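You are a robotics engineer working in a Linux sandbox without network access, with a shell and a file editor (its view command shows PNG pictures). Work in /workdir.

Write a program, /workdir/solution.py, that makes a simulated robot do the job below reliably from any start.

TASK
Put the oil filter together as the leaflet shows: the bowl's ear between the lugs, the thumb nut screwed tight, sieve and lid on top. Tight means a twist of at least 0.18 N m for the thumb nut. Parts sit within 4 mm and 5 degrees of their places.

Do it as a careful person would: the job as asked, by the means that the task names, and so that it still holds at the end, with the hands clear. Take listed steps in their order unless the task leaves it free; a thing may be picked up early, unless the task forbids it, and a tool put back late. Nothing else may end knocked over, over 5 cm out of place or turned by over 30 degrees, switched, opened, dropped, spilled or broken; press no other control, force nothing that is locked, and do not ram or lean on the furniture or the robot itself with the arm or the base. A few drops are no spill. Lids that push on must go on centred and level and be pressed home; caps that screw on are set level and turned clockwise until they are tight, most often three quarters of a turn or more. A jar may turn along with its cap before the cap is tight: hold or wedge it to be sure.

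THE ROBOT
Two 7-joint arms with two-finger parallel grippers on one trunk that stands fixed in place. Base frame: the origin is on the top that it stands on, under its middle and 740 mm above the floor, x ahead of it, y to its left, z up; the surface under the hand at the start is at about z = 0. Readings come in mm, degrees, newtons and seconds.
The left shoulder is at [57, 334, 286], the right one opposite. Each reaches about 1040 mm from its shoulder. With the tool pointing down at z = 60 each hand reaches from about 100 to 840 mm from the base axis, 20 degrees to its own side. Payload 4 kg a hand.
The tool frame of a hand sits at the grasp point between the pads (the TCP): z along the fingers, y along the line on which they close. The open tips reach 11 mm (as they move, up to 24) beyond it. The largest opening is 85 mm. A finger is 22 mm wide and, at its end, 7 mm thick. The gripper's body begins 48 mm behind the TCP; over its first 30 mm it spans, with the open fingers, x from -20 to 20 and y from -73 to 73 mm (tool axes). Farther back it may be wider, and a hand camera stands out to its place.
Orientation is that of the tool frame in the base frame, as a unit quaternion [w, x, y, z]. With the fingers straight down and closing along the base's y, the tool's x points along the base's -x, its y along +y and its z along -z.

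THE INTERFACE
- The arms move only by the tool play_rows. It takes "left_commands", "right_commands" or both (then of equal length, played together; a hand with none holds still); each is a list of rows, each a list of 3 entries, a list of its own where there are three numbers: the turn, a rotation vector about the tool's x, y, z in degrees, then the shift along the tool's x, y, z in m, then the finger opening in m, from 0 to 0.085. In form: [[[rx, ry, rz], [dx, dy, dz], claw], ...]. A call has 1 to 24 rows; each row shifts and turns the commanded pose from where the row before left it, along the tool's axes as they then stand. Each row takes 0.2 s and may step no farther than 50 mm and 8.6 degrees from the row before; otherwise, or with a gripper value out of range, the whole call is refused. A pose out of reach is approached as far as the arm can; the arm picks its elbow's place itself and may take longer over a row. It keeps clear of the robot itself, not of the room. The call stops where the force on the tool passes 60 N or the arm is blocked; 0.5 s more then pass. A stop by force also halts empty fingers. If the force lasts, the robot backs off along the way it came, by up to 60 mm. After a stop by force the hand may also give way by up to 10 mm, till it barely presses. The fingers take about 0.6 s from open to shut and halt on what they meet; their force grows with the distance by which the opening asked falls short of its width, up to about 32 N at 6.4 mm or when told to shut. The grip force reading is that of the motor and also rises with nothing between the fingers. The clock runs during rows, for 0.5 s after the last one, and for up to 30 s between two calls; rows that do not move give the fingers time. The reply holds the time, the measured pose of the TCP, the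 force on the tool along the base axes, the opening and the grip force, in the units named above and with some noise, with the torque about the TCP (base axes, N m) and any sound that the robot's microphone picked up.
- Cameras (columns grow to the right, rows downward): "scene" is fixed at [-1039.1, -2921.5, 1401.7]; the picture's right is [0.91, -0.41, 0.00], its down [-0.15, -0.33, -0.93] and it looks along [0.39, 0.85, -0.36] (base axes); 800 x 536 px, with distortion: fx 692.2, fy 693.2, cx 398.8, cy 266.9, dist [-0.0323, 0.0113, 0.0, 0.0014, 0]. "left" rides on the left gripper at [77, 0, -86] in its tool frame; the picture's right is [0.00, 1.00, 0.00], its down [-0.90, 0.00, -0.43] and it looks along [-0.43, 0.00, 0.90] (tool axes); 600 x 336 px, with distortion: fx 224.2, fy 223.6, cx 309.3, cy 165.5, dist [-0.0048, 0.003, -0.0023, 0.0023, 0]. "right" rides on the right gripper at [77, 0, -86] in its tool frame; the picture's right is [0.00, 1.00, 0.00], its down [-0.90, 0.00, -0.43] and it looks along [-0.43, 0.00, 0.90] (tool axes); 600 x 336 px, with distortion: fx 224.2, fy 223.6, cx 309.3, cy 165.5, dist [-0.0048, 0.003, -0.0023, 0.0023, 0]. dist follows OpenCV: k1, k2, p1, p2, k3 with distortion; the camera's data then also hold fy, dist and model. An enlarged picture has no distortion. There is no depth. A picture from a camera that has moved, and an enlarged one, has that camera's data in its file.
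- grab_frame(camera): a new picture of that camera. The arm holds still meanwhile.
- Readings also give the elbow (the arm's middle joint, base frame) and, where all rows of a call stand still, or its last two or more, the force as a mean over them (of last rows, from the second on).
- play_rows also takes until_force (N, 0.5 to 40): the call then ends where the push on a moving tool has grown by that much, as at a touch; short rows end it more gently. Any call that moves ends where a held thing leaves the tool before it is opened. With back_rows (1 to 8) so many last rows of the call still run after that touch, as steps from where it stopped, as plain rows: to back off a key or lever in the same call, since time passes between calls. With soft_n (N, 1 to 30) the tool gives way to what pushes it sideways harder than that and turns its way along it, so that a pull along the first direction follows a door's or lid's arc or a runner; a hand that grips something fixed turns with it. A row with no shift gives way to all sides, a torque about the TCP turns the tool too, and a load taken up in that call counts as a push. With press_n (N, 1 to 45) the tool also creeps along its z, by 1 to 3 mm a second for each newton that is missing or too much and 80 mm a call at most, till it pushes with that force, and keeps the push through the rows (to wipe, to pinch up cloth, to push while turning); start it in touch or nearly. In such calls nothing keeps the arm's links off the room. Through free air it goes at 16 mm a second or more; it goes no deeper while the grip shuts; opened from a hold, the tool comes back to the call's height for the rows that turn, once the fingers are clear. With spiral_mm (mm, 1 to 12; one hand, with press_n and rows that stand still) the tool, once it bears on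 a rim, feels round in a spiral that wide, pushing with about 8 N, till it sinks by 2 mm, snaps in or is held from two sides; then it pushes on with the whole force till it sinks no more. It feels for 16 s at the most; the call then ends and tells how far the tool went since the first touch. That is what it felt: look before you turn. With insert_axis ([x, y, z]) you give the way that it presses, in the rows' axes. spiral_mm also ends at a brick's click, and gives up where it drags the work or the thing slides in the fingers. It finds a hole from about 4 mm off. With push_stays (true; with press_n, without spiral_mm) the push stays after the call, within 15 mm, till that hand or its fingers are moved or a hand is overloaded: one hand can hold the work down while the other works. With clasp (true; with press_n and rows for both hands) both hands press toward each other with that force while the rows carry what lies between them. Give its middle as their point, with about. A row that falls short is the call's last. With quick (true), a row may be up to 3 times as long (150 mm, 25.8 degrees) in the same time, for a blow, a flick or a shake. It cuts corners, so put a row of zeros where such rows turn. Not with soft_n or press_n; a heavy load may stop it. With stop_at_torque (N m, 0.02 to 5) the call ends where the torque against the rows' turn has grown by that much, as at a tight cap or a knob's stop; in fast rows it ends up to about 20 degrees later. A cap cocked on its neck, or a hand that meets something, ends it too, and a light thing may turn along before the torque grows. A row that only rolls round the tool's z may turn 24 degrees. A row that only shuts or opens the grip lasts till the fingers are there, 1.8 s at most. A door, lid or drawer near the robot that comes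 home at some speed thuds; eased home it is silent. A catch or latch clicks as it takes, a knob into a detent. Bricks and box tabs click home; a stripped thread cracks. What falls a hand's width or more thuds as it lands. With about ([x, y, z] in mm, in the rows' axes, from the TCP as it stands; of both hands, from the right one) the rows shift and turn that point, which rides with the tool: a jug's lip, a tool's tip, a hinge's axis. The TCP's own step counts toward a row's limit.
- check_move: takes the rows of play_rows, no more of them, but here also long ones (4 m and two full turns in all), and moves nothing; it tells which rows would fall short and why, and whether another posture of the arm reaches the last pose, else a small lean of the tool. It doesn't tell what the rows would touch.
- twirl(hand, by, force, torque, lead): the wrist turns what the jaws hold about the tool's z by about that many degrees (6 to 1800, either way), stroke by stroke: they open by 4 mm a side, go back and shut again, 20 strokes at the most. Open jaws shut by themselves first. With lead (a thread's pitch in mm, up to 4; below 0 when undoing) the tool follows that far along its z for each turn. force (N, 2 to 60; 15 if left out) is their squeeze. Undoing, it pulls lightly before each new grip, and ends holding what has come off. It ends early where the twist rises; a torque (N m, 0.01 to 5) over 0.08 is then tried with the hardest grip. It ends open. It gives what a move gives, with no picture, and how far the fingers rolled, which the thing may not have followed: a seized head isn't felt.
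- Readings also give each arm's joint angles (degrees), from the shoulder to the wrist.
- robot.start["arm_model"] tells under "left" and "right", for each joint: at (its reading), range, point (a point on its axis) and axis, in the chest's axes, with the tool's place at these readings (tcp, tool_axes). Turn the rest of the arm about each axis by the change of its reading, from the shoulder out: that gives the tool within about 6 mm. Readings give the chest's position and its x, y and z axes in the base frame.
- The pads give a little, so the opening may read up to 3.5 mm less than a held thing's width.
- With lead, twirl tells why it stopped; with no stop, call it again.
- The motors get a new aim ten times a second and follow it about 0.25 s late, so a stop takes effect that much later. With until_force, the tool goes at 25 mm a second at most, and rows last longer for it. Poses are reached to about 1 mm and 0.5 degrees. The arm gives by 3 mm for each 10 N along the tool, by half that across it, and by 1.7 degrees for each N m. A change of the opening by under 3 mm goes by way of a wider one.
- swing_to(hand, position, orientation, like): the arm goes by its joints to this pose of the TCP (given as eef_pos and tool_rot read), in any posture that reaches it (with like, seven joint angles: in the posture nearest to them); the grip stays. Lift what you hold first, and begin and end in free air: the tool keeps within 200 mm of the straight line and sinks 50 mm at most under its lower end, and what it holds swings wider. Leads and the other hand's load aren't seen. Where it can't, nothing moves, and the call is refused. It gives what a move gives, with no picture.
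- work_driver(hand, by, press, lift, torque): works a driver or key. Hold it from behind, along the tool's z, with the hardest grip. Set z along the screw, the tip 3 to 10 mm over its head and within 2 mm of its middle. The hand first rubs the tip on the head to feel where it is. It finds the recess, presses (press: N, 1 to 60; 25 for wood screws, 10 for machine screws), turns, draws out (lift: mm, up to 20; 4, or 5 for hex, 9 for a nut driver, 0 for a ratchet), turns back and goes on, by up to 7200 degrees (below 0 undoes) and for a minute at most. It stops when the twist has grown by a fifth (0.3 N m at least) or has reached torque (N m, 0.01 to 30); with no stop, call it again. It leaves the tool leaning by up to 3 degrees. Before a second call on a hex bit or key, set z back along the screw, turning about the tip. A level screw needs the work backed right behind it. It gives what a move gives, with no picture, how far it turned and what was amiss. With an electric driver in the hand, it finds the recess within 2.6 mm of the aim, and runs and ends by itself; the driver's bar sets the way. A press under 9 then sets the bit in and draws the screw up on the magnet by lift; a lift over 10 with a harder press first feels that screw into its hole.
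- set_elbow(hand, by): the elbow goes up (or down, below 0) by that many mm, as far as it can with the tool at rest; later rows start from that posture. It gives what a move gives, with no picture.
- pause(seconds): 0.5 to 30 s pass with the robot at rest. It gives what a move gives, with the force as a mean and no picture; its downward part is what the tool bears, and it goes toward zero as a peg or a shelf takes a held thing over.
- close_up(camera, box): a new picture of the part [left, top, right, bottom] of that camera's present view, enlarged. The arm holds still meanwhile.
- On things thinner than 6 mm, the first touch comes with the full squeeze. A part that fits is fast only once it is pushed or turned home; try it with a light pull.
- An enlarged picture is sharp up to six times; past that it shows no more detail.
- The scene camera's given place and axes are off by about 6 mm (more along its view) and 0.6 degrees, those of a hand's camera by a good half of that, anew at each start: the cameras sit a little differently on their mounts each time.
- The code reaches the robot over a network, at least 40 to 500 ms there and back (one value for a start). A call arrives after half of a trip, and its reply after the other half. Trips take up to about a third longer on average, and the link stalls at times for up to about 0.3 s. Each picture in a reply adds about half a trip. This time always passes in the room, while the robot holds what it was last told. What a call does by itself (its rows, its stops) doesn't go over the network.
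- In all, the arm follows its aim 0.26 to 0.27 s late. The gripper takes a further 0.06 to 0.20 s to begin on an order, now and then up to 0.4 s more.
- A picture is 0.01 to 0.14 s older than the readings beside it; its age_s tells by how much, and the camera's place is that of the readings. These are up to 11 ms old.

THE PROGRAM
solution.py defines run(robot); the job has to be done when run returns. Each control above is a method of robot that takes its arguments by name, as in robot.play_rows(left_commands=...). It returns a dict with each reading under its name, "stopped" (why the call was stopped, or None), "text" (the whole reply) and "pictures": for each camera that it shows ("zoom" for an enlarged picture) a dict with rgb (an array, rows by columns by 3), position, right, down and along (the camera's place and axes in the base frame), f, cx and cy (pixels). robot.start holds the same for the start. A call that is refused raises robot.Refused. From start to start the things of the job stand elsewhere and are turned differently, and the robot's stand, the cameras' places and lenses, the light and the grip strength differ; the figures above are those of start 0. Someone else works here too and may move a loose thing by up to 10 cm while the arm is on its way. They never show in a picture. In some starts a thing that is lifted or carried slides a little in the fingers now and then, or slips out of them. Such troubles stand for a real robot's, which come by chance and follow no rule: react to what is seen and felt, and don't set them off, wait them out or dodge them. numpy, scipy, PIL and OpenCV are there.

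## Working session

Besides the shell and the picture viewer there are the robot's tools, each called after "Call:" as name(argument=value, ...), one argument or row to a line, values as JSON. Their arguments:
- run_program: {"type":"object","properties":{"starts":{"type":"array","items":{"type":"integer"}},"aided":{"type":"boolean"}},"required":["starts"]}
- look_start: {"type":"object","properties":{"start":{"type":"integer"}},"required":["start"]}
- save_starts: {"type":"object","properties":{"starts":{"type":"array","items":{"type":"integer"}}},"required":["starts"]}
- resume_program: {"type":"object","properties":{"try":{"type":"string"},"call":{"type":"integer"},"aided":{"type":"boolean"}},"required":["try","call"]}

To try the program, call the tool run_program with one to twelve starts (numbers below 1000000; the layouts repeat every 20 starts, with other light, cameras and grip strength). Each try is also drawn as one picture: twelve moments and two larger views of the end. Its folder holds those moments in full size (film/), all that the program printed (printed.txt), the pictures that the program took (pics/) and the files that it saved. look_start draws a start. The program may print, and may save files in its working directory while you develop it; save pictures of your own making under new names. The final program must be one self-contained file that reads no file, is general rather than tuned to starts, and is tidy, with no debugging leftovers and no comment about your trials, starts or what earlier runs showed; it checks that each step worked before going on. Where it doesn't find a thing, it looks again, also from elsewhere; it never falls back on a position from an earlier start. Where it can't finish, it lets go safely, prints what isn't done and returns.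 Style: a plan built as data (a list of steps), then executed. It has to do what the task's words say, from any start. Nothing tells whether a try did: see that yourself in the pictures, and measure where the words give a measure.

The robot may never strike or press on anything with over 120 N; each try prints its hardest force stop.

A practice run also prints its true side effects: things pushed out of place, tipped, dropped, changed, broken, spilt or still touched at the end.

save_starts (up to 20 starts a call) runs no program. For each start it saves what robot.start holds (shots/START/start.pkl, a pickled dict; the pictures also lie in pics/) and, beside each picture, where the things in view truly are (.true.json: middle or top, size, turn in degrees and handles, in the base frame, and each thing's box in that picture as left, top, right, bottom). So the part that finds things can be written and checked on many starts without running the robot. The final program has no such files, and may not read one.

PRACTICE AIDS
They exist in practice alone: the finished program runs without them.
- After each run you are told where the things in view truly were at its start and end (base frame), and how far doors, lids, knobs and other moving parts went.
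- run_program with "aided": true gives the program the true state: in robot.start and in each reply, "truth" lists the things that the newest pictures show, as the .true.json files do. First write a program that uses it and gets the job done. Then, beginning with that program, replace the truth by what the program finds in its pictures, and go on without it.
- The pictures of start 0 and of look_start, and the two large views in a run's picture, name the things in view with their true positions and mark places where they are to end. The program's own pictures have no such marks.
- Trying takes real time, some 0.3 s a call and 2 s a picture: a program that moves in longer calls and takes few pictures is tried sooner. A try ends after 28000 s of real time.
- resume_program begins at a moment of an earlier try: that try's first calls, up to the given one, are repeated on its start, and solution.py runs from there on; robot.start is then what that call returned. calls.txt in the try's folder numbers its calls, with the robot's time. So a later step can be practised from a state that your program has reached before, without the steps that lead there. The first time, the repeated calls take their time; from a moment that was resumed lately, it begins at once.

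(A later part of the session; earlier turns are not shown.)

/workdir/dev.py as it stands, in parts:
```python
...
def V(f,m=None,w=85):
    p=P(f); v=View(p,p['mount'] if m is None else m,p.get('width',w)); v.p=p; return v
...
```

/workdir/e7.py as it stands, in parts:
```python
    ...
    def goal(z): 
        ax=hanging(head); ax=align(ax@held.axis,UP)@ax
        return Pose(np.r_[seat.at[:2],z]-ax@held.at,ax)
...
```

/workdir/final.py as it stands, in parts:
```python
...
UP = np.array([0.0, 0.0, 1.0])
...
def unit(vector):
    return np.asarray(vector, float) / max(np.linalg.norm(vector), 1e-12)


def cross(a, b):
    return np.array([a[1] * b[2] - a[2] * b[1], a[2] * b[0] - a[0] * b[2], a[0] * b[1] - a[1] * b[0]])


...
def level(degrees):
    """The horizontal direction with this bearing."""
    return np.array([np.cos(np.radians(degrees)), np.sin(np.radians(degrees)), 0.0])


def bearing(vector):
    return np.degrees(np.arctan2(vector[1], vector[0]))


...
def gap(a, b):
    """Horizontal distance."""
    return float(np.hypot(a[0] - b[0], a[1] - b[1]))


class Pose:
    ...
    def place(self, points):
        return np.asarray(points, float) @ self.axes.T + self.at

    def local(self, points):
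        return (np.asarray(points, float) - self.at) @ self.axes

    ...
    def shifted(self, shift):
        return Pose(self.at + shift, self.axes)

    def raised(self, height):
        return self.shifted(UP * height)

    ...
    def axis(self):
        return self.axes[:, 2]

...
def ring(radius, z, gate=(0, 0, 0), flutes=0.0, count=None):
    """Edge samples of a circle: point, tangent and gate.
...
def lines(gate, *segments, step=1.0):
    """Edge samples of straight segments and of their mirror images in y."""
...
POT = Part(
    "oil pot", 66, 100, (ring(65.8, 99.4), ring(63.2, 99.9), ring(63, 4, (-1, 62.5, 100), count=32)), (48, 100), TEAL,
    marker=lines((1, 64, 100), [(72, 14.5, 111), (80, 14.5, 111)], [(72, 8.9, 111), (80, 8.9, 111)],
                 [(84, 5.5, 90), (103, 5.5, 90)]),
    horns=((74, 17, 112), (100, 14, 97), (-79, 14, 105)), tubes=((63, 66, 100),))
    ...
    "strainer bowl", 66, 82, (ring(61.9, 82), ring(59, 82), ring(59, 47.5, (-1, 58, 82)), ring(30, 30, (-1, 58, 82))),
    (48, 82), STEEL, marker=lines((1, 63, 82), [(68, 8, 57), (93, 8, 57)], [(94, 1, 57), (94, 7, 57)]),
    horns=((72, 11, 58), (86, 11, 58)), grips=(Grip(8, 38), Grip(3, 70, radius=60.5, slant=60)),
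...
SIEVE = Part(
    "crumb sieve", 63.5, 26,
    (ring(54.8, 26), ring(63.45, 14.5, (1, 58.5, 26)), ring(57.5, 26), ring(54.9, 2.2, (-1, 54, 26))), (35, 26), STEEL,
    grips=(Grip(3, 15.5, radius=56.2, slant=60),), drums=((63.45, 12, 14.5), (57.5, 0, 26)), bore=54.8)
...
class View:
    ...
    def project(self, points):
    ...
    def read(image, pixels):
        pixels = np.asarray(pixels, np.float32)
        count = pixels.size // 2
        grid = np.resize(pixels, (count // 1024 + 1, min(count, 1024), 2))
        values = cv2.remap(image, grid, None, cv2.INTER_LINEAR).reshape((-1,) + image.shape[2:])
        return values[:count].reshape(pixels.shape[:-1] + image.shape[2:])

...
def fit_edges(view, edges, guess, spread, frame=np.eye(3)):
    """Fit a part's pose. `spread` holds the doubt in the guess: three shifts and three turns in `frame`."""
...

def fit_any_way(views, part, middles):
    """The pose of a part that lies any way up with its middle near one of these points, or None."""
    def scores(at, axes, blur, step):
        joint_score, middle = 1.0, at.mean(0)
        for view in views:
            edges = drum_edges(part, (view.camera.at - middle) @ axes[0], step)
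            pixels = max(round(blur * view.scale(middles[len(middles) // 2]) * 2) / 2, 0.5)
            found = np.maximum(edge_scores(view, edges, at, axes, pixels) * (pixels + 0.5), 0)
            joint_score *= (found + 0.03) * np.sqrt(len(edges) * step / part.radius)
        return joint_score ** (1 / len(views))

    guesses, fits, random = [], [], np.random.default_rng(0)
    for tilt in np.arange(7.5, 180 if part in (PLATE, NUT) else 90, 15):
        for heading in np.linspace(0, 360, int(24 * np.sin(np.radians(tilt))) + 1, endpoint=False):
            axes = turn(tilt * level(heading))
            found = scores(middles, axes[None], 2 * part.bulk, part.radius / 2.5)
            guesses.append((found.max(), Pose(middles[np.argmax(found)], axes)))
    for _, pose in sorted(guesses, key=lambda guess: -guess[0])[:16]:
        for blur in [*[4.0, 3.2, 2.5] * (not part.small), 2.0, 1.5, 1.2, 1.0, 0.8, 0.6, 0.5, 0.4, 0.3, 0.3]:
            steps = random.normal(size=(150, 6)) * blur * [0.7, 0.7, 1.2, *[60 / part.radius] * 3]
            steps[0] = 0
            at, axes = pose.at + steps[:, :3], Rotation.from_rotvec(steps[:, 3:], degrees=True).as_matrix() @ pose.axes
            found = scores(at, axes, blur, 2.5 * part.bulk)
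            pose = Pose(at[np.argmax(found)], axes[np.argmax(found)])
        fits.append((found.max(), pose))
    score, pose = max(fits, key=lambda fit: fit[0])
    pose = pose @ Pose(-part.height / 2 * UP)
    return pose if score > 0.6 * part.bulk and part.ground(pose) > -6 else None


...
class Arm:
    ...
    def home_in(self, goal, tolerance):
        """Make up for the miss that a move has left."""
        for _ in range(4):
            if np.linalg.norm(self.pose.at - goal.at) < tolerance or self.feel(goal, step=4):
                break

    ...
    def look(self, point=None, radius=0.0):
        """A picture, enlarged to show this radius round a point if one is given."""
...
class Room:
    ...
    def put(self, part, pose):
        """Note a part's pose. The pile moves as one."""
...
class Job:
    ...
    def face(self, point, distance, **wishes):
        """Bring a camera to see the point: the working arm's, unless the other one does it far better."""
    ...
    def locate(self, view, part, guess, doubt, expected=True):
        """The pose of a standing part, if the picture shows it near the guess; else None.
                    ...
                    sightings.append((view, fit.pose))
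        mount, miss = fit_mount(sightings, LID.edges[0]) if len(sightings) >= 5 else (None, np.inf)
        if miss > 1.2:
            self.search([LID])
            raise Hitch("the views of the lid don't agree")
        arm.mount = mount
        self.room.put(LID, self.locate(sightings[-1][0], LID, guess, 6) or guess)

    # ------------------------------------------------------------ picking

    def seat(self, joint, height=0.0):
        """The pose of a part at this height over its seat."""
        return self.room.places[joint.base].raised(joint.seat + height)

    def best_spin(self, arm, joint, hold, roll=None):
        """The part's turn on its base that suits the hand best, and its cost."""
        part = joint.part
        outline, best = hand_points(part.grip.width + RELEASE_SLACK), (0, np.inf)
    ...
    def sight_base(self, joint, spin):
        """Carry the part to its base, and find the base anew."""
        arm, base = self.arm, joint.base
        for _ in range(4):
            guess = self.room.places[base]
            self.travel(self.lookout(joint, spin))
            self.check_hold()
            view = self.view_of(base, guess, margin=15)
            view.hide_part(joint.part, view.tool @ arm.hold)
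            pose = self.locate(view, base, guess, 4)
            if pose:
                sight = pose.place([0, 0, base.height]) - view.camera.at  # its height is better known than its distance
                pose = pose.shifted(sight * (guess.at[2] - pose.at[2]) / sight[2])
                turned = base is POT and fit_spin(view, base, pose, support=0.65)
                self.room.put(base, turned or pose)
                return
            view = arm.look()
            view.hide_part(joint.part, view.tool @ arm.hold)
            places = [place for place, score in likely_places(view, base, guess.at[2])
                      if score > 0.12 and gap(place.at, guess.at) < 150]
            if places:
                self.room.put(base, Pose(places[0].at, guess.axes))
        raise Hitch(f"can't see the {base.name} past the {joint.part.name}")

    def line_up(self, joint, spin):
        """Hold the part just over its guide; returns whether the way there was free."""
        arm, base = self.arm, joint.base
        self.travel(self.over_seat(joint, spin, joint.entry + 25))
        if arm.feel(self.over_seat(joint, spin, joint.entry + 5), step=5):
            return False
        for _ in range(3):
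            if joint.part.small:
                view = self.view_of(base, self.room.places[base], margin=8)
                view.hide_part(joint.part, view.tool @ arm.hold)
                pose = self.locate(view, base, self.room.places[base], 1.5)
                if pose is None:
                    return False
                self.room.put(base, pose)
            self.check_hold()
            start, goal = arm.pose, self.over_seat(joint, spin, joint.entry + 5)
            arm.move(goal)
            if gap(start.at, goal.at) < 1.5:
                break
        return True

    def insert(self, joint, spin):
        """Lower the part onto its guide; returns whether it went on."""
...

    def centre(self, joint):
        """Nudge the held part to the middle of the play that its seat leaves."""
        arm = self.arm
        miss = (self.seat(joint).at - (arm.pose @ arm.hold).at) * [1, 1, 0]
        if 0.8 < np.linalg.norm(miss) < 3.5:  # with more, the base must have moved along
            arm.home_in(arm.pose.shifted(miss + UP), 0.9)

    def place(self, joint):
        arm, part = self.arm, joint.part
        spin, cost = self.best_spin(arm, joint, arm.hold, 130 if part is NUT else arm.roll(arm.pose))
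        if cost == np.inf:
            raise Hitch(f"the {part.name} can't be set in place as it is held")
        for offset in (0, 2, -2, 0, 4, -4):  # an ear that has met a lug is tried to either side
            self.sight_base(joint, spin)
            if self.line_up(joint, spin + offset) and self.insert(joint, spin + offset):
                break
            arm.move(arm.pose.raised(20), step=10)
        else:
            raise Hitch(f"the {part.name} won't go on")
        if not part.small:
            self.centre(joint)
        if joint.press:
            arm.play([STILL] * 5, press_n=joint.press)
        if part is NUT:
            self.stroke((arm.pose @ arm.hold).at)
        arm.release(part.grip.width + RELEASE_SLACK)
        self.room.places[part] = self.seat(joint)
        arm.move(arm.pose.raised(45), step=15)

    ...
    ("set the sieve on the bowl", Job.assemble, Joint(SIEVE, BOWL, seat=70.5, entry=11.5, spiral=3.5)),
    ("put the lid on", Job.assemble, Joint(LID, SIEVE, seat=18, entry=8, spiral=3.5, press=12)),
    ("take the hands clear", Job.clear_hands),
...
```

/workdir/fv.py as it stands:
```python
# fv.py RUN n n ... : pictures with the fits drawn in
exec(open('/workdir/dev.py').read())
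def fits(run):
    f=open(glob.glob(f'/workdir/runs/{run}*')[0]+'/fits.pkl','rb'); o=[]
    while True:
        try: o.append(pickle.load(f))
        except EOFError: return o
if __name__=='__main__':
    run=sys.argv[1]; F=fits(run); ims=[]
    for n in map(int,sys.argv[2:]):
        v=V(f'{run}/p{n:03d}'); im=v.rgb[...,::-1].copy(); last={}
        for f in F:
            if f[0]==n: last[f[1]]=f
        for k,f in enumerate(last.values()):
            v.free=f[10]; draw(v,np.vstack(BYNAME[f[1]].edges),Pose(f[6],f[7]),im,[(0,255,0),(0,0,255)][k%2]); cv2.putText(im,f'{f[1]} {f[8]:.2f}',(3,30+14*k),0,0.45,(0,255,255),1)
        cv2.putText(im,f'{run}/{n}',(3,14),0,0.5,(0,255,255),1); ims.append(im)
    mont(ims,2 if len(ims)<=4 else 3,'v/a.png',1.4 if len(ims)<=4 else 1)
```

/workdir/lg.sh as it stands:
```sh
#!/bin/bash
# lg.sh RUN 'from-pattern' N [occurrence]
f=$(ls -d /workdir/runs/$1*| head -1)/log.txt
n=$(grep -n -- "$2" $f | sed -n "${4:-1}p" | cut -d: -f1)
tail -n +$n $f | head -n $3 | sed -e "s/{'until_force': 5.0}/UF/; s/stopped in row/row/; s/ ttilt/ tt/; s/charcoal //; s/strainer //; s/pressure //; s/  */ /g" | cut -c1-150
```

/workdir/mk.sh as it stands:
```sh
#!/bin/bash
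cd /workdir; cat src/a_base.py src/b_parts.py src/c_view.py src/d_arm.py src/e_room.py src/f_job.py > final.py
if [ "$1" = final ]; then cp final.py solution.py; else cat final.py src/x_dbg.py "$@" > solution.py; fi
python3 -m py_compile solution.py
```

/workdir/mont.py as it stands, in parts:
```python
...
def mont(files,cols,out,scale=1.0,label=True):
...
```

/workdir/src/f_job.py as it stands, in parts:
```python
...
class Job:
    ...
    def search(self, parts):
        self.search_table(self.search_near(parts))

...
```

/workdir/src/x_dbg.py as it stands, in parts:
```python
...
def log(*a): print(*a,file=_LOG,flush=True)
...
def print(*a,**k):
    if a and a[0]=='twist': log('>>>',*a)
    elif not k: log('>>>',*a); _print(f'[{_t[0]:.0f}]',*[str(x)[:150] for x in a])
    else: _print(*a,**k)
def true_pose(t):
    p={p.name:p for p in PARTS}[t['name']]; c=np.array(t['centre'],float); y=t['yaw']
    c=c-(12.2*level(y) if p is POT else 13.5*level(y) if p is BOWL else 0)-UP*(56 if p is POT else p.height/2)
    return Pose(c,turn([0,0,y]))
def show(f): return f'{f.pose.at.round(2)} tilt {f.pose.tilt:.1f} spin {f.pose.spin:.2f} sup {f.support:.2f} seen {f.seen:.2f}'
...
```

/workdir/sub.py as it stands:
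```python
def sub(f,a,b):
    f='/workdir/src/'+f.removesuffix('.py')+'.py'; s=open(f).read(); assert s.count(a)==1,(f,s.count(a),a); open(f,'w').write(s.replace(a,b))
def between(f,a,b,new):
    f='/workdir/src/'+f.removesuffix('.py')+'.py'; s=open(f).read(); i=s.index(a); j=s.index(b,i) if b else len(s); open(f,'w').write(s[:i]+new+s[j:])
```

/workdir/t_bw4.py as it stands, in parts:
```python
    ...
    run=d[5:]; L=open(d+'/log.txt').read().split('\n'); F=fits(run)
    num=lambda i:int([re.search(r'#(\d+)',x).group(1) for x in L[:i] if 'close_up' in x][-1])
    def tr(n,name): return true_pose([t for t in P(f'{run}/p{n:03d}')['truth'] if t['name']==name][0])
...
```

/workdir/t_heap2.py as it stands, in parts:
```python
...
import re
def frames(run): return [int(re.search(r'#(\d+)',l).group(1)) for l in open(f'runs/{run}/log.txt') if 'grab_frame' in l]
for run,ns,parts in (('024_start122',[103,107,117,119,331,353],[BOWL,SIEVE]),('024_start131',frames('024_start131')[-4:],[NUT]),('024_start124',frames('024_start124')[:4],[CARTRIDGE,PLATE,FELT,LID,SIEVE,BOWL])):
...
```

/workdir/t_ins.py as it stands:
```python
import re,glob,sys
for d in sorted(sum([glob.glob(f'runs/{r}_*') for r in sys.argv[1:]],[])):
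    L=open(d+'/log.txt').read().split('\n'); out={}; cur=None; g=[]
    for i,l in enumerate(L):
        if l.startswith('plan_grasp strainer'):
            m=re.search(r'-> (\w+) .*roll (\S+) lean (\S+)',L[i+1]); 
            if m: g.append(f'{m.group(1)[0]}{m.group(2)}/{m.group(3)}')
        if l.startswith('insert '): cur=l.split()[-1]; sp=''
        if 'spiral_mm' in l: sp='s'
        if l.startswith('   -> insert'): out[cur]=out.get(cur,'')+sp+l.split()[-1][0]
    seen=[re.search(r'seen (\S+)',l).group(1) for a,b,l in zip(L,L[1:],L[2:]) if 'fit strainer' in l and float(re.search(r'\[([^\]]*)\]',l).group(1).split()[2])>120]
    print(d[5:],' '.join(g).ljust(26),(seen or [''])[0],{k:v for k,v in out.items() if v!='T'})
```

```bash
cd /workdir; rm -rf src_bak6; cp -r src src_bak6; cat > /tmp/ed.py <<'EOF'
from sub import *
sub('b_parts',"marker=lines((1, 63, 82), [(68, 8, 57), (93, 8, 57)], [(94, 1, 57), (94, 7, 57)]),",
 "marker=lines((1, 63, 82), [(68, 8, 58.7), (93, 8, 58.7)], [(94, 1, 58.7), (94, 7, 58.7)]),")
sub('c_view','''def fit_any_way(views, part, middles):''','''def fit_pot_wall(view, guess):
    """Fit the pot by its foot and the outline of its wall, which still show when its rim is covered."""
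    eye, foot = guess.local(view.camera.at), ring(POT.radius, 0)
    half = np.degrees(np.arccos(min(POT.radius / np.hypot(*eye[:2]), 1)))
    sides = [np.r_[POT.radius * level(bearing(eye) + side * half) + z * UP, UP, 0, 0, 0]
             for side in (-1, 1) for z in range(4, POT.height - 2, 3)]
    edges = np.vstack([foot[foot[:, :2] @ eye[:2] > POT.radius ** 2], sides])
    return fit_edges(view, edges, guess, [2, 2, 1, 0, 0, 0])


def fit_any_way(views, part, middles):''')
sub('f_job','''                pose = pose.shifted(sight * (guess.at[2] - pose.at[2]) / sight[2])
''','''                pose = pose.shifted(sight * (guess.at[2] - pose.at[2]) / sight[2])
                if gap(pose.at, guess.at) < 2.5:  # it hasn't moved, so both sightings count
                    pose = pose.shifted((guess.at - pose.at) / 2)
''')
sub('f_job','''            if gap(start.at, goal.at) < 1.5:
                break
        return True
''','''            if gap(start.at, goal.at) < 1.5:
                break
        arm.home_in(goal, 0.9)
        return True
''')
sub('f_job','for offset in (0, 2, -2, 0, 4, -4):','for offset in (0, -1.5, 1.5, 0, -3, 3):')
between('f_job','    def centre(self, joint):','    def place(self, joint):','''    def centre(self, joint):
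        """Nudge the held part toward the pot's axis, within the play that its seat leaves."""
        arm = self.arm
        held = (arm.pose @ arm.hold).at
        miss = (self.room.places[POT].at - held) * [1, 1, 0]
        if np.linalg.norm(miss) > 0.8 and gap(held, self.seat(joint).at) < 3.5:  # else the base must have moved along
            arm.home_in(arm.pose.shifted(miss + UP), 0.9)

''')
sub('f_job','''    # ------------------------------------------------------------ picking
''','''    def find_pot_axis(self):
        """Measure from several sides how far the play in the pile has let the sieve stray from the pot's axis."""
        places, directions, offsets = self.room.places, [0.3 * level(0), 0.3 * level(90)], [0.0, 0.0]
        for roll in (-60, 0, 60):
            self.face(places[POT].raised(80).at, 300, roll=roll, lean=-15, up=0)
            view = self.arm.look(places[POT].raised(75).at, 105)
            sieve = self.locate(view, SIEVE, places[SIEVE], 3)
            if sieve:
                self.room.put(SIEVE, sieve)
                pot = fit_pot_wall(view, places[POT])
                if pot.support > 0.5 and pot.seen > 0.4:  # a view tells only the offset across its line of sight
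                    directions.append(unit(cross(UP, sieve.at - view.camera.at)))
                    offsets.append((pot.pose.at - sieve.at) @ directions[-1])
        offset = np.linalg.lstsq(directions, offsets, rcond=None)[0]
        places[POT] = Pose([*(places[SIEVE].at + offset)[:2], places[POT].at[2]], places[POT].axes)

    # ------------------------------------------------------------ picking
''')
sub('f_job','''    ("put the lid on",''','''    ("find the pot's axis under the sieve", Job.find_pot_axis),
    ("put the lid on",''')
EOF
PYTHONPATH=. python3 /tmp/ed.py
cat >> src/x_dbg.py <<'EOF'

_fw=fit_pot_wall
def fit_pot_wall(view,guess):
    f=_fw(view,guess); t=_T.get('oil pot'); log('      wall',show(f),'cam',view.camera.at,'' if not t else f'err {f.pose.at-true_pose(t).at}'); return f
_fpa=Job.find_pot_axis
def find_pot_axis(self):
    log('find_pot_axis'); _fpa(self); P=self.room.places; t,s=_T.get('oil pot'),_T.get('crumb sieve')
    log('   -> axis',(P[POT].at-P[SIEVE].at)[:2],'true',t and s and (true_pose(t).at+0.6*true_pose(t).axes[:,0]-true_pose(s).at)[:2])
PLAN=tuple((s[0],find_pot_axis) if s[1] is _fpa else s for s in PLAN)
EOF
./mk.sh; awk 'length>120' final.py
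```

```text
(no output)
```

Call:
run_program(
  starts=[218,219,220,221,222,223],
  aided=true,
)

```text
start 218: the program ran to its end; ended at 797 s after 334 calls; force stops 0; side effects: none; picture: runs/033_start218/film.png
truly, at the start (base frame, mm): oil pot middle [353.0, 133.0, 56.0], turned -172.0 degrees; strainer bowl middle [277.0, 373.0, 49.0], turned -6.0 degrees; felt disc middle [116.0, -110.0, 4.0], turned 78.0 degrees; charcoal cartridge middle [201.0, -194.0, 18.0], turned -155.0 degrees; pressure plate middle [566.0, -183.0, 7.0], turned -20.0 degrees; crumb sieve middle [443.0, 381.0, 21.0], turned -92.0 degrees; oil pot lid middle [334.0, -62.0, 27.0], turned -169.0 degrees; thumb nut middle [497.0, -211.0, 17.0], turned -90.0 degrees; oil filter leaflet middle [630.0, 134.0, 133.0], turned -90.0 degrees; beige prep board middle [365.0, -131.0, 7.0], turned -90.0 degrees; grey prep board middle [355.0, 384.0, 4.0], turned -92.0 degrees
truly, at the end (base frame, mm): oil pot middle [352.0, 134.0, 56.0], turned -174.0 degrees; strainer bowl middle [351.0, 133.0, 85.0], turned -174.0 degrees; crumb sieve middle [365.0, 134.0, 127.0], turned -129.0 degrees; oil pot lid middle [365.0, 134.0, 152.0], turned -145.0 degrees
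[160] set the bowl in the pot, its ear between the lugs: the fingers met something beside the strainer bowl
[648] The nut was tightened to 0.38 N m.
[797] The oil filter is put together.

start 219: the program ran to its end; ended at 739 s after 331 calls; force stops 0; side effects: none; picture: runs/033_start219/film.png
truly, at the start (base frame, mm): oil pot middle [164.0, 141.0, 56.0], turned 164.0 degrees; strainer bowl middle [294.0, 378.0, 49.0], turned 30.0 degrees; charcoal cartridge middle [431.0, -269.0, 17.0], turned -126.0 degrees; pressure plate middle [457.0, -27.0, 15.0], turned -70.0 degrees; crumb sieve middle [448.0, 365.0, 21.0], turned -92.0 degrees; oil pot lid middle [345.0, -76.0, 27.0], turned -90.0 degrees; thumb nut middle [497.0, -211.0, 17.0], turned -90.0 degrees; beige prep board middle [365.0, -131.0, 7.0], turned -90.0 degrees; oil filter leaflet middle [630.0, 134.0, 133.0], turned -90.0 degrees; grey prep board middle [361.0, 368.0, 4.0], turned -92.0 degrees
truly, at the end (base frame, mm): oil pot middle [164.0, 140.0, 56.0], turned 162.0 degrees; strainer bowl middle [162.0, 142.0, 85.0], turned 162.0 degrees; felt disc middle [175.0, 137.0, 52.0], turned -42.0 degrees; pressure plate middle [175.0, 138.0, 84.0], turned -31.0 degrees; crumb sieve middle [176.0, 136.0, 127.0], turned 179.0 degrees; oil pot lid middle [174.0, 137.0, 152.0], turned -61.0 degrees; thumb nut middle [175.0, 137.0, 100.0], turned 52.0 degrees
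[590] The nut was tightened to 0.36 N m.
[739] The oil filter is put together.

start 220: the program ran to its end; ended at 730 s after 358 calls; force stops 0; side effects: none; picture: runs/033_start220/film.png
truly, at the start (base frame, mm): oil pot middle [373.0, 264.0, 56.0], turned 169.0 degrees; strainer bowl middle [288.0, 480.0, 49.0], turned 31.0 degrees; felt disc middle [244.0, -224.0, 4.0], turned -48.0 degrees; charcoal cartridge middle [154.0, 59.0, 11.0], turned -141.0 degrees; pressure plate middle [467.0, 36.0, 15.0], turned 74.0 degrees; crumb sieve middle [442.0, 470.0, 21.0], turned -91.0 degrees; oil pot lid middle [345.0, 24.0, 27.0], turned -90.0 degrees; thumb nut middle [508.0, -118.0, 17.0], turned -70.0 degrees; oil filter leaflet middle [630.0, 234.0, 133.0], turned -90.0 degrees; grey prep board middle [354.0, 472.0, 4.0], turned -91.0 degrees; beige prep board middle [365.0, -31.0, 7.0], turned -90.0 degrees
truly, at the end (base frame, mm): oil pot middle [373.0, 265.0, 56.0], turned 169.0 degrees; strainer bowl middle [371.0, 265.0, 85.0], turned 168.0 degrees; charcoal cartridge middle [384.0, 261.0, 67.0], turned -83.0 degrees; crumb sieve middle [384.0, 263.0, 127.0], turned -117.0 degrees; oil pot lid middle [385.0, 263.0, 152.0], turned -56.0 degrees; grey prep board middle [354.0, 472.0, 4.0], turned -91.0 degrees
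[148] set the bowl in the pot, its ear between the lugs: the strainer bowl is no longer where it was
[608] The nut was tightened to 0.34 N m.
[730] The oil filter is put together.

start 221: the program ran to its end; ended at 629 s after 310 calls; force stops 0; side effects: none; picture: runs/033_start221/film.png
truly, at the start (base frame, mm): oil pot middle [374.0, 230.0, 56.0], turned 2.0 degrees; strainer bowl middle [279.0, 484.0, 49.0], turned 42.0 degrees; felt disc middle [188.0, -111.0, 9.0], turned -123.0 degrees; charcoal cartridge middle [434.0, -233.0, 11.0], turned -123.0 degrees; pressure plate middle [312.0, -219.0, 7.0], turned 85.0 degrees; crumb sieve middle [432.0, 504.0, 21.0], turned -80.0 degrees; oil pot lid middle [345.0, 24.0, 27.0], turned -90.0 degrees; thumb nut middle [514.0, -34.0, 17.0], turned -116.0 degrees; beige prep board middle [365.0, -31.0, 7.0], turned -90.0 degrees; oil filter leaflet middle [630.0, 234.0, 133.0], turned -90.0 degrees
truly, at the end (base frame, mm): oil pot middle [374.0, 230.0, 56.0], turned 2.0 degrees; strainer bowl middle [377.0, 231.0, 85.0], turned 1.0 degrees; felt disc middle [363.0, 230.0, 52.0], turned -152.0 degrees; charcoal cartridge middle [363.0, 230.0, 67.0], turned -80.0 degrees; pressure plate middle [364.0, 230.0, 84.0], turned 117.0 degrees; crumb sieve middle [364.0, 230.0, 127.0], turned -122.0 degrees; oil pot lid middle [363.0, 230.0, 152.0], turned -57.0 degrees; thumb nut middle [364.0, 230.0, 100.0], turned -21.0 degrees; grey prep board middle [345.0, 489.0, 4.0], turned -80.0 degrees
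[516] The nut was tightened to 0.32 N m.
[629] The oil filter is put together.

start 222: the program ran to its end; ended at 742 s after 333 calls; force stops 0; side effects: none; picture: runs/033_start222/film.png
truly, at the start (base frame, mm): oil pot middle [252.0, 265.0, 56.0], turned -169.0 degrees; strainer bowl middle [272.0, 524.0, 49.0], turned 26.0 degrees; felt disc middle [193.0, 8.0, 10.0], turned 47.0 degrees; charcoal cartridge middle [256.0, -150.0, 19.0], turned 116.0 degrees; pressure plate middle [602.0, -122.0, 7.0], turned -154.0 degrees; crumb sieve middle [425.0, 501.0, 21.0], turned -96.0 degrees; oil pot lid middle [345.0, 24.0, 27.0], turned -90.0 degrees; thumb nut middle [501.0, -22.0, 17.0], turned 152.0 degrees; beige prep board middle [365.0, -31.0, 7.0], turned -90.0 degrees; oil filter leaflet middle [630.0, 234.0, 133.0], turned -90.0 degrees; grey prep board middle [338.0, 510.0, 4.0], turned -96.0 degrees
truly, at the end (base frame, mm): oil pot middle [252.0, 265.0, 56.0], turned -169.0 degrees; strainer bowl middle [250.0, 266.0, 85.0], turned -169.0 degrees; felt disc middle [263.0, 269.0, 52.0], turned 81.0 degrees; charcoal cartridge middle [263.0, 268.0, 67.0], turned -156.0 degrees; crumb sieve middle [263.0, 268.0, 127.0], turned -116.0 degrees; oil pot lid middle [263.0, 268.0, 152.0], turned -64.0 degrees; grey prep board middle [338.0, 510.0, 4.0], turned -96.0 degrees
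[370] start the thumb nut on the stud: the thumb nut has left the fingers
[615] The nut was tightened to 0.35 N m.
[742] The oil filter is put together.

start 223: the program ran to its end; ended at 902 s after 350 calls; force stops 0; side effects: none; picture: runs/033_start223/film.png
truly, at the start (base frame, mm): oil pot middle [401.0, 135.0, 56.0], turned -131.0 degrees; strainer bowl middle [253.0, 415.0, 49.0], turned 96.0 degrees; felt disc middle [233.0, -236.0, 12.0], turned -48.0 degrees; charcoal cartridge middle [478.0, -312.0, 11.0], turned -134.0 degrees; pressure plate middle [446.0, -179.0, 15.0], turned -177.0 degrees; crumb sieve middle [430.0, 398.0, 21.0], turned -94.0 degrees; oil pot lid middle [345.0, -76.0, 27.0], turned -90.0 degrees; thumb nut middle [516.0, -156.0, 17.0], turned 162.0 degrees; beige prep board middle [365.0, -131.0, 7.0], turned -90.0 degrees; oil filter leaflet middle [633.0, 147.0, 133.0], turned -90.0 degrees
truly, at the end (base frame, mm): oil pot middle [402.0, 134.0, 56.0], turned -133.0 degrees; strainer bowl middle [399.0, 133.0, 85.0], turned -133.0 degrees; felt disc middle [408.0, 142.0, 52.0], turned -5.0 degrees; pressure plate middle [408.0, 143.0, 84.0], turned -146.0 degrees; crumb sieve middle [408.0, 142.0, 127.0], turned -144.0 degrees; oil pot lid middle [407.0, 144.0, 152.0], turned -72.0 degrees; thumb nut middle [408.0, 143.0, 100.0], turned 2.0 degrees; grey prep board middle [342.0, 405.0, 4.0], turned -94.0 degrees
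[723] The nut was tightened to 0.35 N m.
[902] The oil filter is put together.
```

```bash
cd /workdir; for d in runs/033_*; do echo $d; sed -n '/^find_pot_axis/,/-> axis/p' $d/log.txt | grep -E 'wall|axis' | cut -c1-160; done; sed -i "s/if 'fit strainer' in l and/if l.strip().startswith('fit strainer') and/" t_ins.py; python3 t_ins.py 033; grep -n "centre" src/x_dbg.py
```

```text
runs/033_start218
find_pot_axis
      wall [363.69 135.29  -0.26] tilt 0.0 spin -171.66 sup 0.60 seen 1.00 cam [357.28 -57.14 306.06] err [-0.44  0.01 -0.26]
      wall [361.67 136.95   0.16] tilt 0.0 spin -171.66 sup 0.59 seen 1.00 cam [526.52  33.05 305.67] err [-2.47  1.67  0.16]
      wall [362.81 134.27   3.58] tilt 0.0 spin -171.66 sup 0.56 seen 1.00 cam [532.57 221.69 307.55] err [-1.32 -1.    3.58]
   -> axis [-0.85  2.07] true [-1.46  1.21]
runs/033_start219
find_pot_axis
      wall [174.3  137.49   0.07] tilt 0.0 spin 164.14 sup 0.74 seen 1.00 cam [180.62 -60.1  307.39] err [-1.3   1.26  0.07]
      wall [174.04 139.43   2.21] tilt 0.0 spin 164.14 sup 0.63 seen 1.00 cam [278.14 -29.31 306.4 ] err [-1.57  3.2   2.21]
      wall [171.4  137.64  -0.23] tilt 0.0 spin 164.14 sup 0.52 seen 1.00 cam [370.21 141.41 305.48] err [-4.2   1.41 -0.23]
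   -> axis [-0.85  1.02] true [-0.97  0.42]
runs/033_start220
find_pot_axis
      wall [383.84 264.39   0.43] tilt 0.0 spin 169.02 sup 0.61 seen 1.00 cam [443.94  77.3  305.27] err [-1.13  1.71  0.43]
      wall [383.15 263.55   1.24] tilt 0.0 spin 169.02 sup 0.64 seen 1.00 cam [573.01 221.6  303.42] err [-1.83  0.88  1.24]
      wall [384.02 261.05   1.64] tilt 0.0 spin 169.02 sup 0.60 seen 1.00 cam [512.74 404.28 304.02] err [-0.95 -1.62  1.64]
   -> axis [-0.55 -0.24] true [-0.61 -0.21]
runs/033_start221
find_pot_axis
      wall [361.89 230.33   5.95] tilt 0.0 spin 2.42 sup 0.83 seen 1.00 cam [404.75  40.48 304.71] err [0.08 0.76 5.95]
      wall [360.23 231.16   2.12] tilt 0.0 spin 2.42 sup 0.64 seen 1.00 cam [548.79 170.96 302.21] err [-1.58  1.59  2.12]
      wall [359.01 228.94   0.36] tilt 0.0 spin 2.42 sup 0.46 seen 1.00 cam [507.85 360.16 303.01] err [-2.79 -0.63  0.36]
   -> axis [-1.88  1.  ] true [-2.59  0.6 ]
runs/033_start222
find_pot_axis
      wall [264.32 266.96   6.47] tilt 0.0 spin -169.15 sup 0.80 seen 1.00 cam [308.35  77.41 304.75] err [ 0.34 -0.37  6.47]
      wall [263.04 268.16   1.11] tilt 0.0 spin -169.15 sup 0.62 seen 1.00 cam [449.66 211.18 306.46] err [-0.93  0.83  1.11]
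      wall [263.81 266.43   4.13] tilt 0.0 spin -169.15 sup 0.62 seen 1.00 cam [405.29 400.95 305.75] err [-0.16 -0.9   4.13]
   -> axis [1.28 0.13] true [ 0.39 -0.79]
runs/033_start223
find_pot_axis
      wall [408.73 143.57  -0.53] tilt 0.0 spin -131.60 sup 0.47 seen 1.00 cam [418.14 -47.63 305.  ] err [-0.43 -0.5  -0.53]
      wall [408.23 144.06   4.87] tilt 0.0 spin -131.60 sup 0.69 seen 1.00 cam [578.55  55.06 307.7 ] err [-0.93 -0.01  4.87]
      wall [407.93 142.38   3.13] tilt 0.0 spin -131.60 sup 0.62 seen 1.00 cam [572.92 246.28 302.89] err [-1.23 -1.69  3.13]
   -> axis [0.11 0.45] true [-0.24  0.62]
033_start218 l3/10 l48/0                0.50 {'sieve': 'sT'}
033_start219 l63/10                     0.41 {'sieve': 'sT'}
033_start220 l57/0 l-54/0               0.49 {}
033_start221 l10/0                      0.48 {}
033_start222 l91/10                     0.42 {}
033_start223 l54/10                     0.42 {'bowl': 'FT', 'lid': 'sT'}
13:    p={p.name:p for p in PARTS}[t['name']]; c=np.array(t['centre'],float); y=t['yaw']
65:    log('      anyfit',part.name,len(views),None if not p else f'{p.place([0,0,part.height/2]).round(1)} tilt {p.tilt:.0f}','true',t and (t['centre'],t['tilt']),f'{time.time()-t0:.0f}s'); return p
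```

```bash
cd /workdir; cat > t_wall.py <<'EOF'
exec(open('fv.py').read().split('if __name__')[0])
import re
def nums(run):
    L=open(f'runs/{run}/log.txt').read().split('\n'); i=L.index('find_pot_axis'); j=[k for k in range(i,len(L)) if '-> axis' in L[k]][0]
    return [int(re.search(r'#(\d+)',l).group(1)) for l in L[i:j] if 'close_up' in l]
def wall(view,pose,r=66,z0=0):
    eye=pose.local(view.camera.at); b=bearing(eye); half=np.degrees(np.arccos(min(r/np.hypot(*eye[:2]),1)))
    foot=ring(r,z0); foot=foot[foot[:,:2]@eye[:2]>r*r]
    sides=[np.r_[r*level(b+s*half)+z*UP,UP,0,0,0] for s in (-1,1) for z in range(4,98,3)]
    return np.vstack([foot,sides])
if __name__=='__main__':
    ims=[]
    for run,k in (('033_start221',0),('033_start222',0),('033_start223',1),('033_start219',2)):
        n=nums(run)[k]; v=V(f'{run}/p{n:03d}'); T=true_pose([t for t in v.p['truth'] if t['name']=='oil pot'][0]); T.at+=0.6*T.axes[:,0]
        im=v.rgb[...,::-1].copy(); im=cv2.resize(im,None,fx=2.5,fy=2.5,interpolation=cv2.INTER_CUBIC)
        for u,w in v.project(T.place(wall(v,T)[::2,:3]))*2.5+0.75: cv2.circle(im,(int(round(u)),int(round(w))),1,(0,0,255),-1)
        ims.append(im[:,350:1150])
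    mont(ims,2,'v/a.png',1.0)
EOF
python3 t_wall.py
```

```text
(no output)
```

View /workdir/v/a.png

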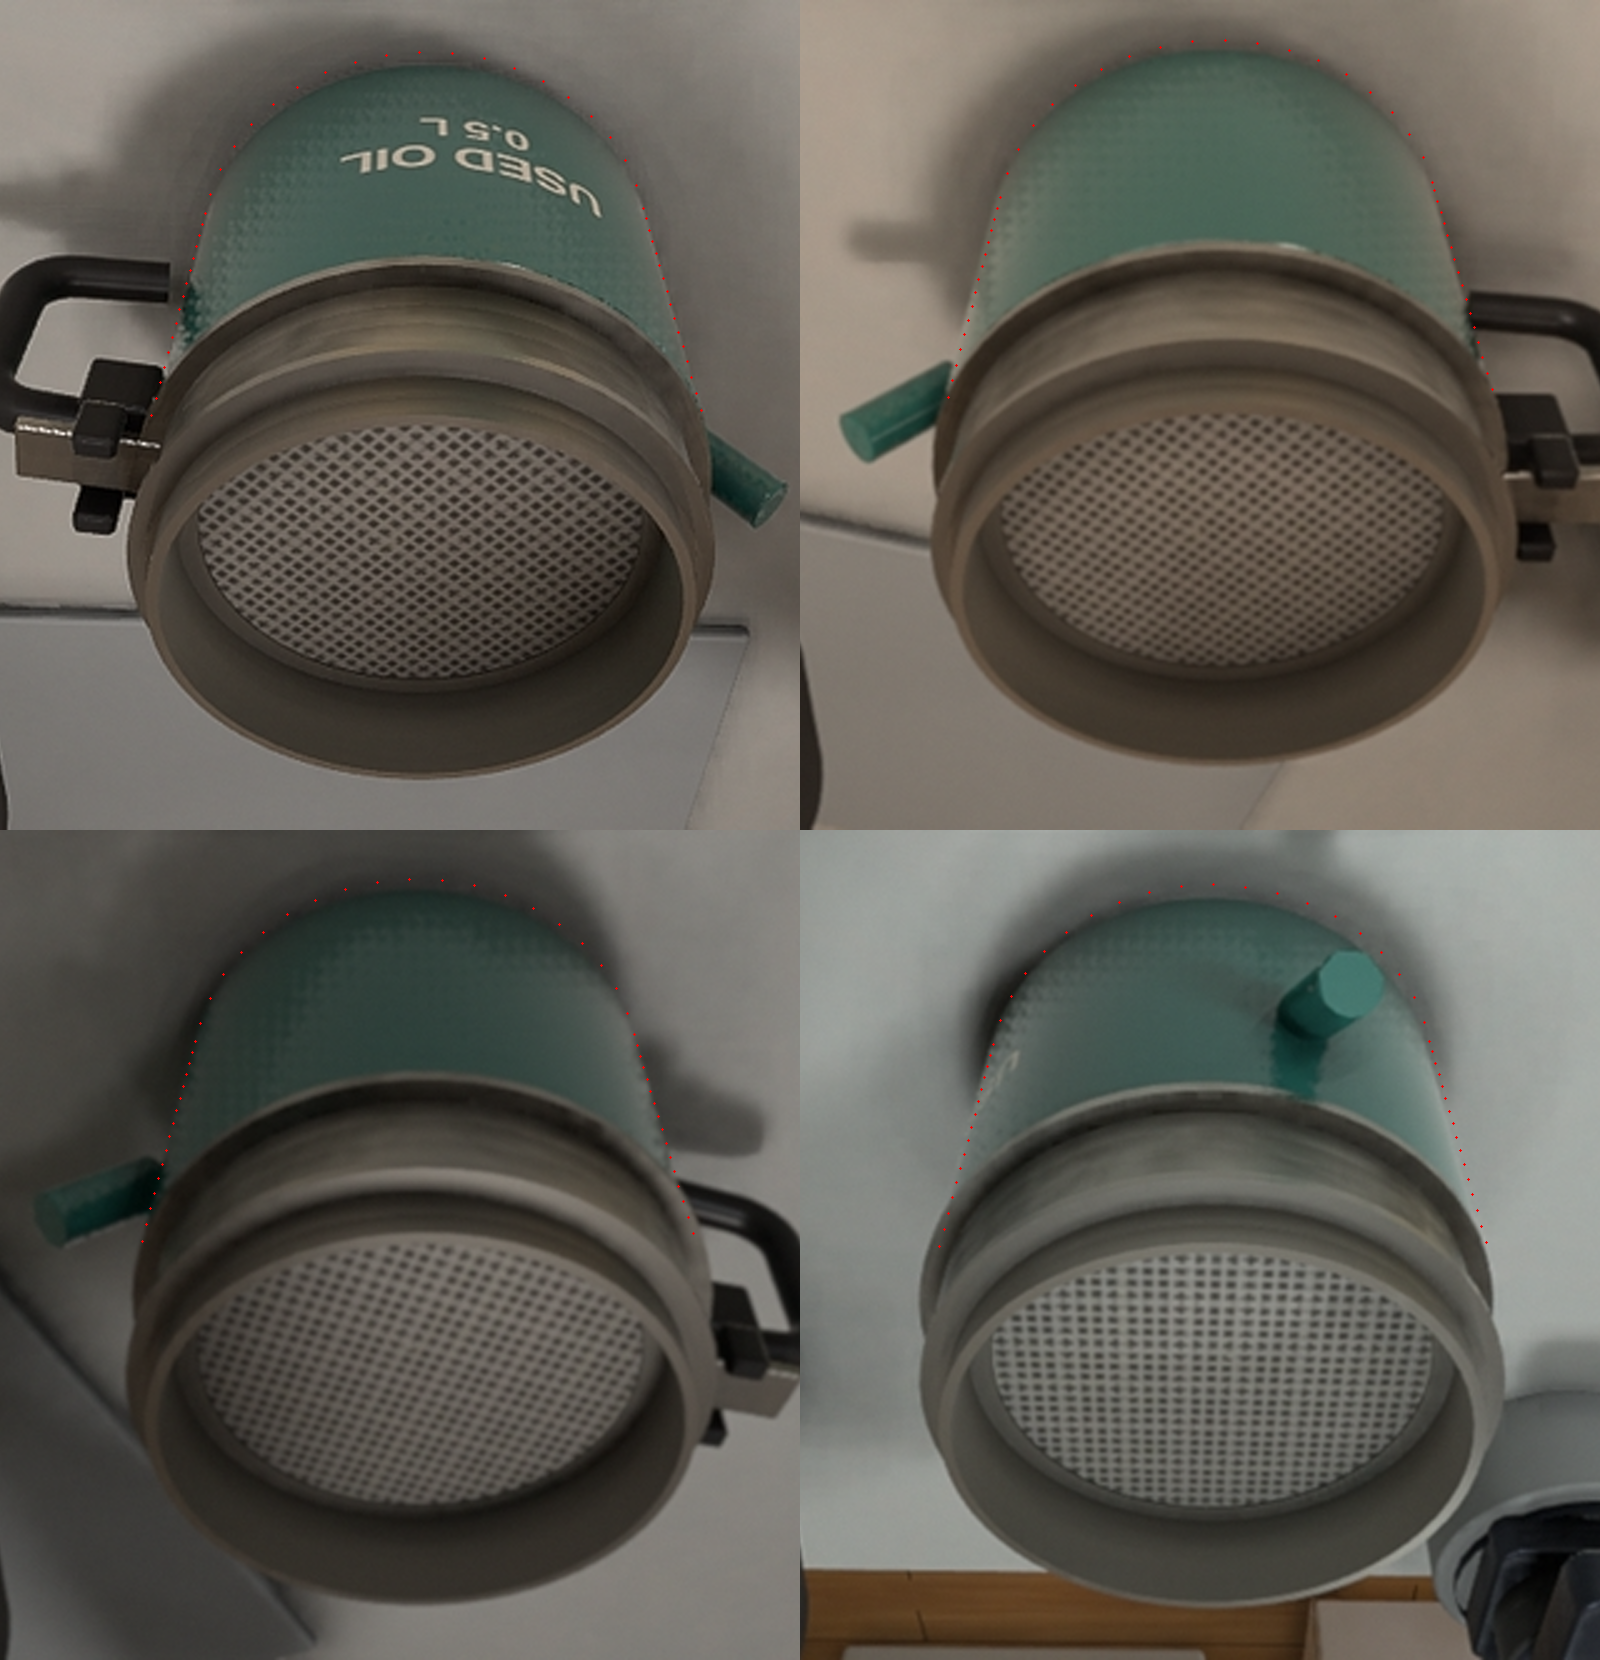

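```bash
cd /workdir; cat > t_wall2.py <<'EOF'
exec(open('t_wall.py').read().rsplit('if __name__',1)[0])
D=[]
for d in sorted(glob.glob('runs/033_*')):
    run=d[5:]; F=fits(run)
    for n in nums(run):
        v=V(f'{run}/p{n:03d}'); tr={t['name']:true_pose(t) for t in v.p['truth'] if t['name'] in BYNAME}
        s=[f for f in F if f[0]==n and f[1]=='crumb sieve'][-1]
        T=tr['oil pot']; T.at+=0.6*T.axes[:,0]; D.append((run,v,T,tr['crumb sieve'],Pose(s[6],s[7])))
for r,z0 in ((66,0),(66,3),(66,5),(66,7),(65.7,5)):
    E=[];R={}
    for run,v,T,S,s in D:
        g=Pose([*s.at[:2],0],T.axes); f=fit_edges(v,wall(v,g,r,z0),g,[2,2,1,0,0,0])
        a=unit(cross(UP,s.at-v.camera.at)); b=cross(a,UP); o=f.pose.at-s.at; e=o-(T.at-S.at)
        E.append([e@a,e@b,f.pose.at[2],f.support]); R.setdefault(run,[]).append((a,o@a,o,T.at-S.at))
    E=np.array(E); print(r,z0,'mean',E.mean(0),'sd',E.std(0),'minsup',E[:,3].min())
    print('   ',*[(np.linalg.lstsq([0.3*level(0),0.3*level(90)]+[x[0] for x in X],[0,0]+[x[1] for x in X],rcond=None)[0]-X[0][3])[:2] for X in R.values()])
EOF
python3 t_wall2.py
```

```text
66 0 mean [-0.34  0.91  2.02  0.63] sd [0.57 1.12 2.15 0.1 ] minsup 0.4437386009436758
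    [0.62 0.81] [0.12 0.62] [ 0.11 -0.01] [0.39 0.79] [0.91 0.93] [ 0.06 -0.19]
66 3 mean [-0.35  0.53  0.72  0.65] sd [0.52 0.85 2.08 0.1 ] minsup 0.47550092505036723
    [0.62 0.85] [0.2  0.34] [0.54 0.08] [0.54 0.58] [0.9  0.88] [ 0.15 -0.18]
66 5 mean [-0.24  0.18 -0.05  0.66] sd [0.49 0.91 1.81 0.1 ] minsup 0.5102926199769173
    [0.62 0.87] [0.19 0.34] [0.54 0.06] [ 0.73 -0.04] [0.75 0.47] [ 0.15 -0.18]
66 7 mean [-0.17 -0.07 -1.45  0.66] sd [0.48 0.8  1.83 0.1 ] minsup 0.5164492050265113
    [0.6  0.87] [-0.13  0.13] [ 0.53 -0.05] [ 0.77 -0.06] [0.68 0.51] [-0.   -0.18]
65.7 5 mean [-0.31 -0.46  0.71  0.66] sd [0.47 0.79 1.78 0.1 ] minsup 0.49644269842604577
    [0.62 0.84] [0.19 0.34] [0.54 0.1 ] [0.58 0.56] [0.77 0.53] [ 0.16 -0.18]
```

```bash
cd /workdir; python3 - <<'EOF'
from sub import *
sub('c_view',"eye, foot = guess.local(view.camera.at), ring(POT.radius, 0)","eye, foot = guess.local(view.camera.at), ring(POT.radius, 5)")
sub('c_view',"range(4, POT.height - 2, 3)","range(7, POT.height - 2, 3)")
sub('f_job',"if pot.support > 0.5 and pot.seen > 0.4:  # a view tells only the offset across its line of sight","if pot.support > 0.45 and pot.seen > 0.4:  # a view tells only the offset across its line of sight")
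EOF
./lg.sh 033_start223 '^place oil pot lid' 70
```

```text
place oil pot lid
sight_base oil pot lid 
 #332 r play 13 t=847.8 [530. 80.8 208.5] roll 21 lean 0.7 w 27.5 F [-0.3 -0.3 -1.4] T [0.03 0. 0.01] J [ 35 49 -16 51 12 81 16] dE 41 
 miss [ 1.2 -0.7 0.1] [ 0.2 -0.1 -0.1]
 #333 r close_up
 fit oil pot lid [529.58 80.17 161.56] tilt 0.5 spin 62.58 sup 0.87 seen 0.73 err [0.5 0. 0.1] tt 1 tyaw -73.0
 #334 r close_up
 fit crumb sieve [409.47 143.48 113.99] tilt 0.2 spin -132.30 sup 0.88 seen 0.82 err [ 0.5 0.5 -0. ] tt 0 tyaw -141.0
 fit crumb sieve [409.78 143.45 114.27] tilt 0.0 spin -132.30 sup 0.87 seen 0.82 err [0.8 0.5 0.3] tt 0 tyaw -141.0
line_up oil pot lid 
 #335 r play 7 t=853.8 [407.8 143.4 213.9] roll 9 lean 0.1 w 27.5 F [ 0.4 -1.1 -0.5] T [-0.01 0.02 -0.04] J [ 46 43 -16 61 11 77 2] dE 42 
 miss [-1. -0.8 2.6] [-0.1 -0. -0. ]
 #336 r play 5 UF t=855.8 [408.7 144.2 189.6] roll 9 lean 0.1 w 27.5 F [ 0. 0.3 -1.6] T [-0.04 -0.02 -0.02] J [ 46 44 -16 64 11 73 2] dE 47 
 miss [-0.1 -0. -1.7] [-0.1 -0. -0. ]
 #337 r close_up
 fit oil pot lid [408.89 143.23 142.22] tilt 0.2 spin 62.62 sup 0.87 seen 0.75 err [-0.1 0.3 -0.3] tt 0 tyaw -73.0
 #338 r play 1 t=858.5 [408.9 144.5 190.8] roll 9 lean 0.1 w 27.5 F [-0.4 -0.9 -0.3] T [-0.05 -0.03 -0.02] J [ 46 44 -16 64 11 73 2] dE 44 
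 miss [ 0.3 0.5 -0.6] [-0.2 0.2 -0. ]
insert oil pot lid 
 #339 r play 11 UF t=861.5 [408.9 143.4 181.2] roll 9 lean 0.7 w 27.5 F [ 0. -0.6 -0.1] T [0. 0.07 0.01] J [ 46 44 -16 65 11 71 2] dE 44 STOP row 10 (
 #340 r play 3 {'press_n': 8, 'spiral_mm': 3.5} t=879.1 [406.6 144.7 180.5] roll 8 lean 0.5 w 27.5 F [ 0.5 -1.5 7.3] T [0.04 0.08 0. ] J [ 47 44 -15 6
 text ["right joints allow a turn about the tool's z of: [210.0, -200.0]", 'the right tool went since the first touch: [-2.5, 1.2, -0.7]']
 -> insert True
 #341 r play 1 UF t=880.6 [406.9 145.5 180.5] roll 8 lean 0.5 w 27.5 F [-0.5 0.1 1.8] T [-0.01 0. 0.04] J [ 47 44 -15 65 11 71 1] dE 41 STOP row 1 (ri
 #342 r play 5 {'press_n': 12} t=882.5 [406.9 145.5 180.5] roll 8 lean 0.7 w 27.5 F [-1.5 -2.1 10.6] T [-0.13 0.06 -0.01] J [ 46 44 -15 66 11 71 1] dE
 #343 r play 1 t=884.6 [406.8 145.3 180.4] roll 8 lean 0.6 w 34.7 F [-0.1 -0.1 0.2] T [0. 0.03 0.04] J [ 47 44 -15 65 11 71 1] dE 45 
 #344 r play 4 t=886.4 [407.8 145.2 217.4] roll 8 lean 0.6 w 34.7 F [ 0. -0.1 -0.8] T [-0.01 -0.02 0.01] J [ 47 43 -15 61 11 77 2] dE 42 
 #345 r play 1 t=887.5 [407.5 144.4 225.9] roll 8 lean 0.6 w 34.7 F [-1.1 0.1 -0.4] T [ 0. -0.01 -0.04] J [ 47 42 -15 61 11 78 2] dE 42 
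 miss [ 0.7 -0.9 0.5] [0. 0. 0.]
sits oil pot lid
study oil pot lid
 #346 r play 1 t=889.4 [407.6 144.6 225.4] roll 8 lean 0.6 w 85.2 F [-0.6 -0.4 -0.3] T [0.02 0.01 0. ] J [ 47 42 -15 61 11 78 2] dE 39 
 #347 r play 8 t=892.0 [390.6 96.8 333. ] roll 16 lean 15.1 w 85.2 F [-0.1 0. -0.8] T [ 0. -0.01 0.01] J [ 36 23 -21 77 5 67 13] dE 41 
 miss [ 0.1 0.2 -1.9] [ 0. -0.3 -0.1]
 #348 r close_up
 fit oil pot lid [406.51 144.08 133.34] tilt 0.3 spin -132.30 sup 0.90 seen 1.00 err [-0.5 -0. -0.2] tt 0 tyaw -72.0
 fit oil pot lid [406.52 144.09 133.34] tilt 0.0 spin -132.30 sup 0.89 seen 1.00 err [-0.5 0.1 -0.2] tt 0 tyaw -72.0
 -> sits True
 #349 r play 24 t=899.9 [ 263.9 -504.9 379.2] roll -0 lean 2.0 w 85.2 F [ 0.5 -0.7 0.2] T [ 0.03 -0.05 0.02] J [-17 -7 22 99 1 88 -1] dE 29 
 #350 r play 5 t=901.9 [ 228. -597.6 382.2] roll -2 lean 0.3 w 85.2 F [0. 0.4 0.5] T [0.02 0.02 0.01] J [-26 0 32 93 0 88 -2] dE 6 
 miss [-2. 2.4 2.2] [0. 0.3 0.3]
>>> The oil filter is put together.
```

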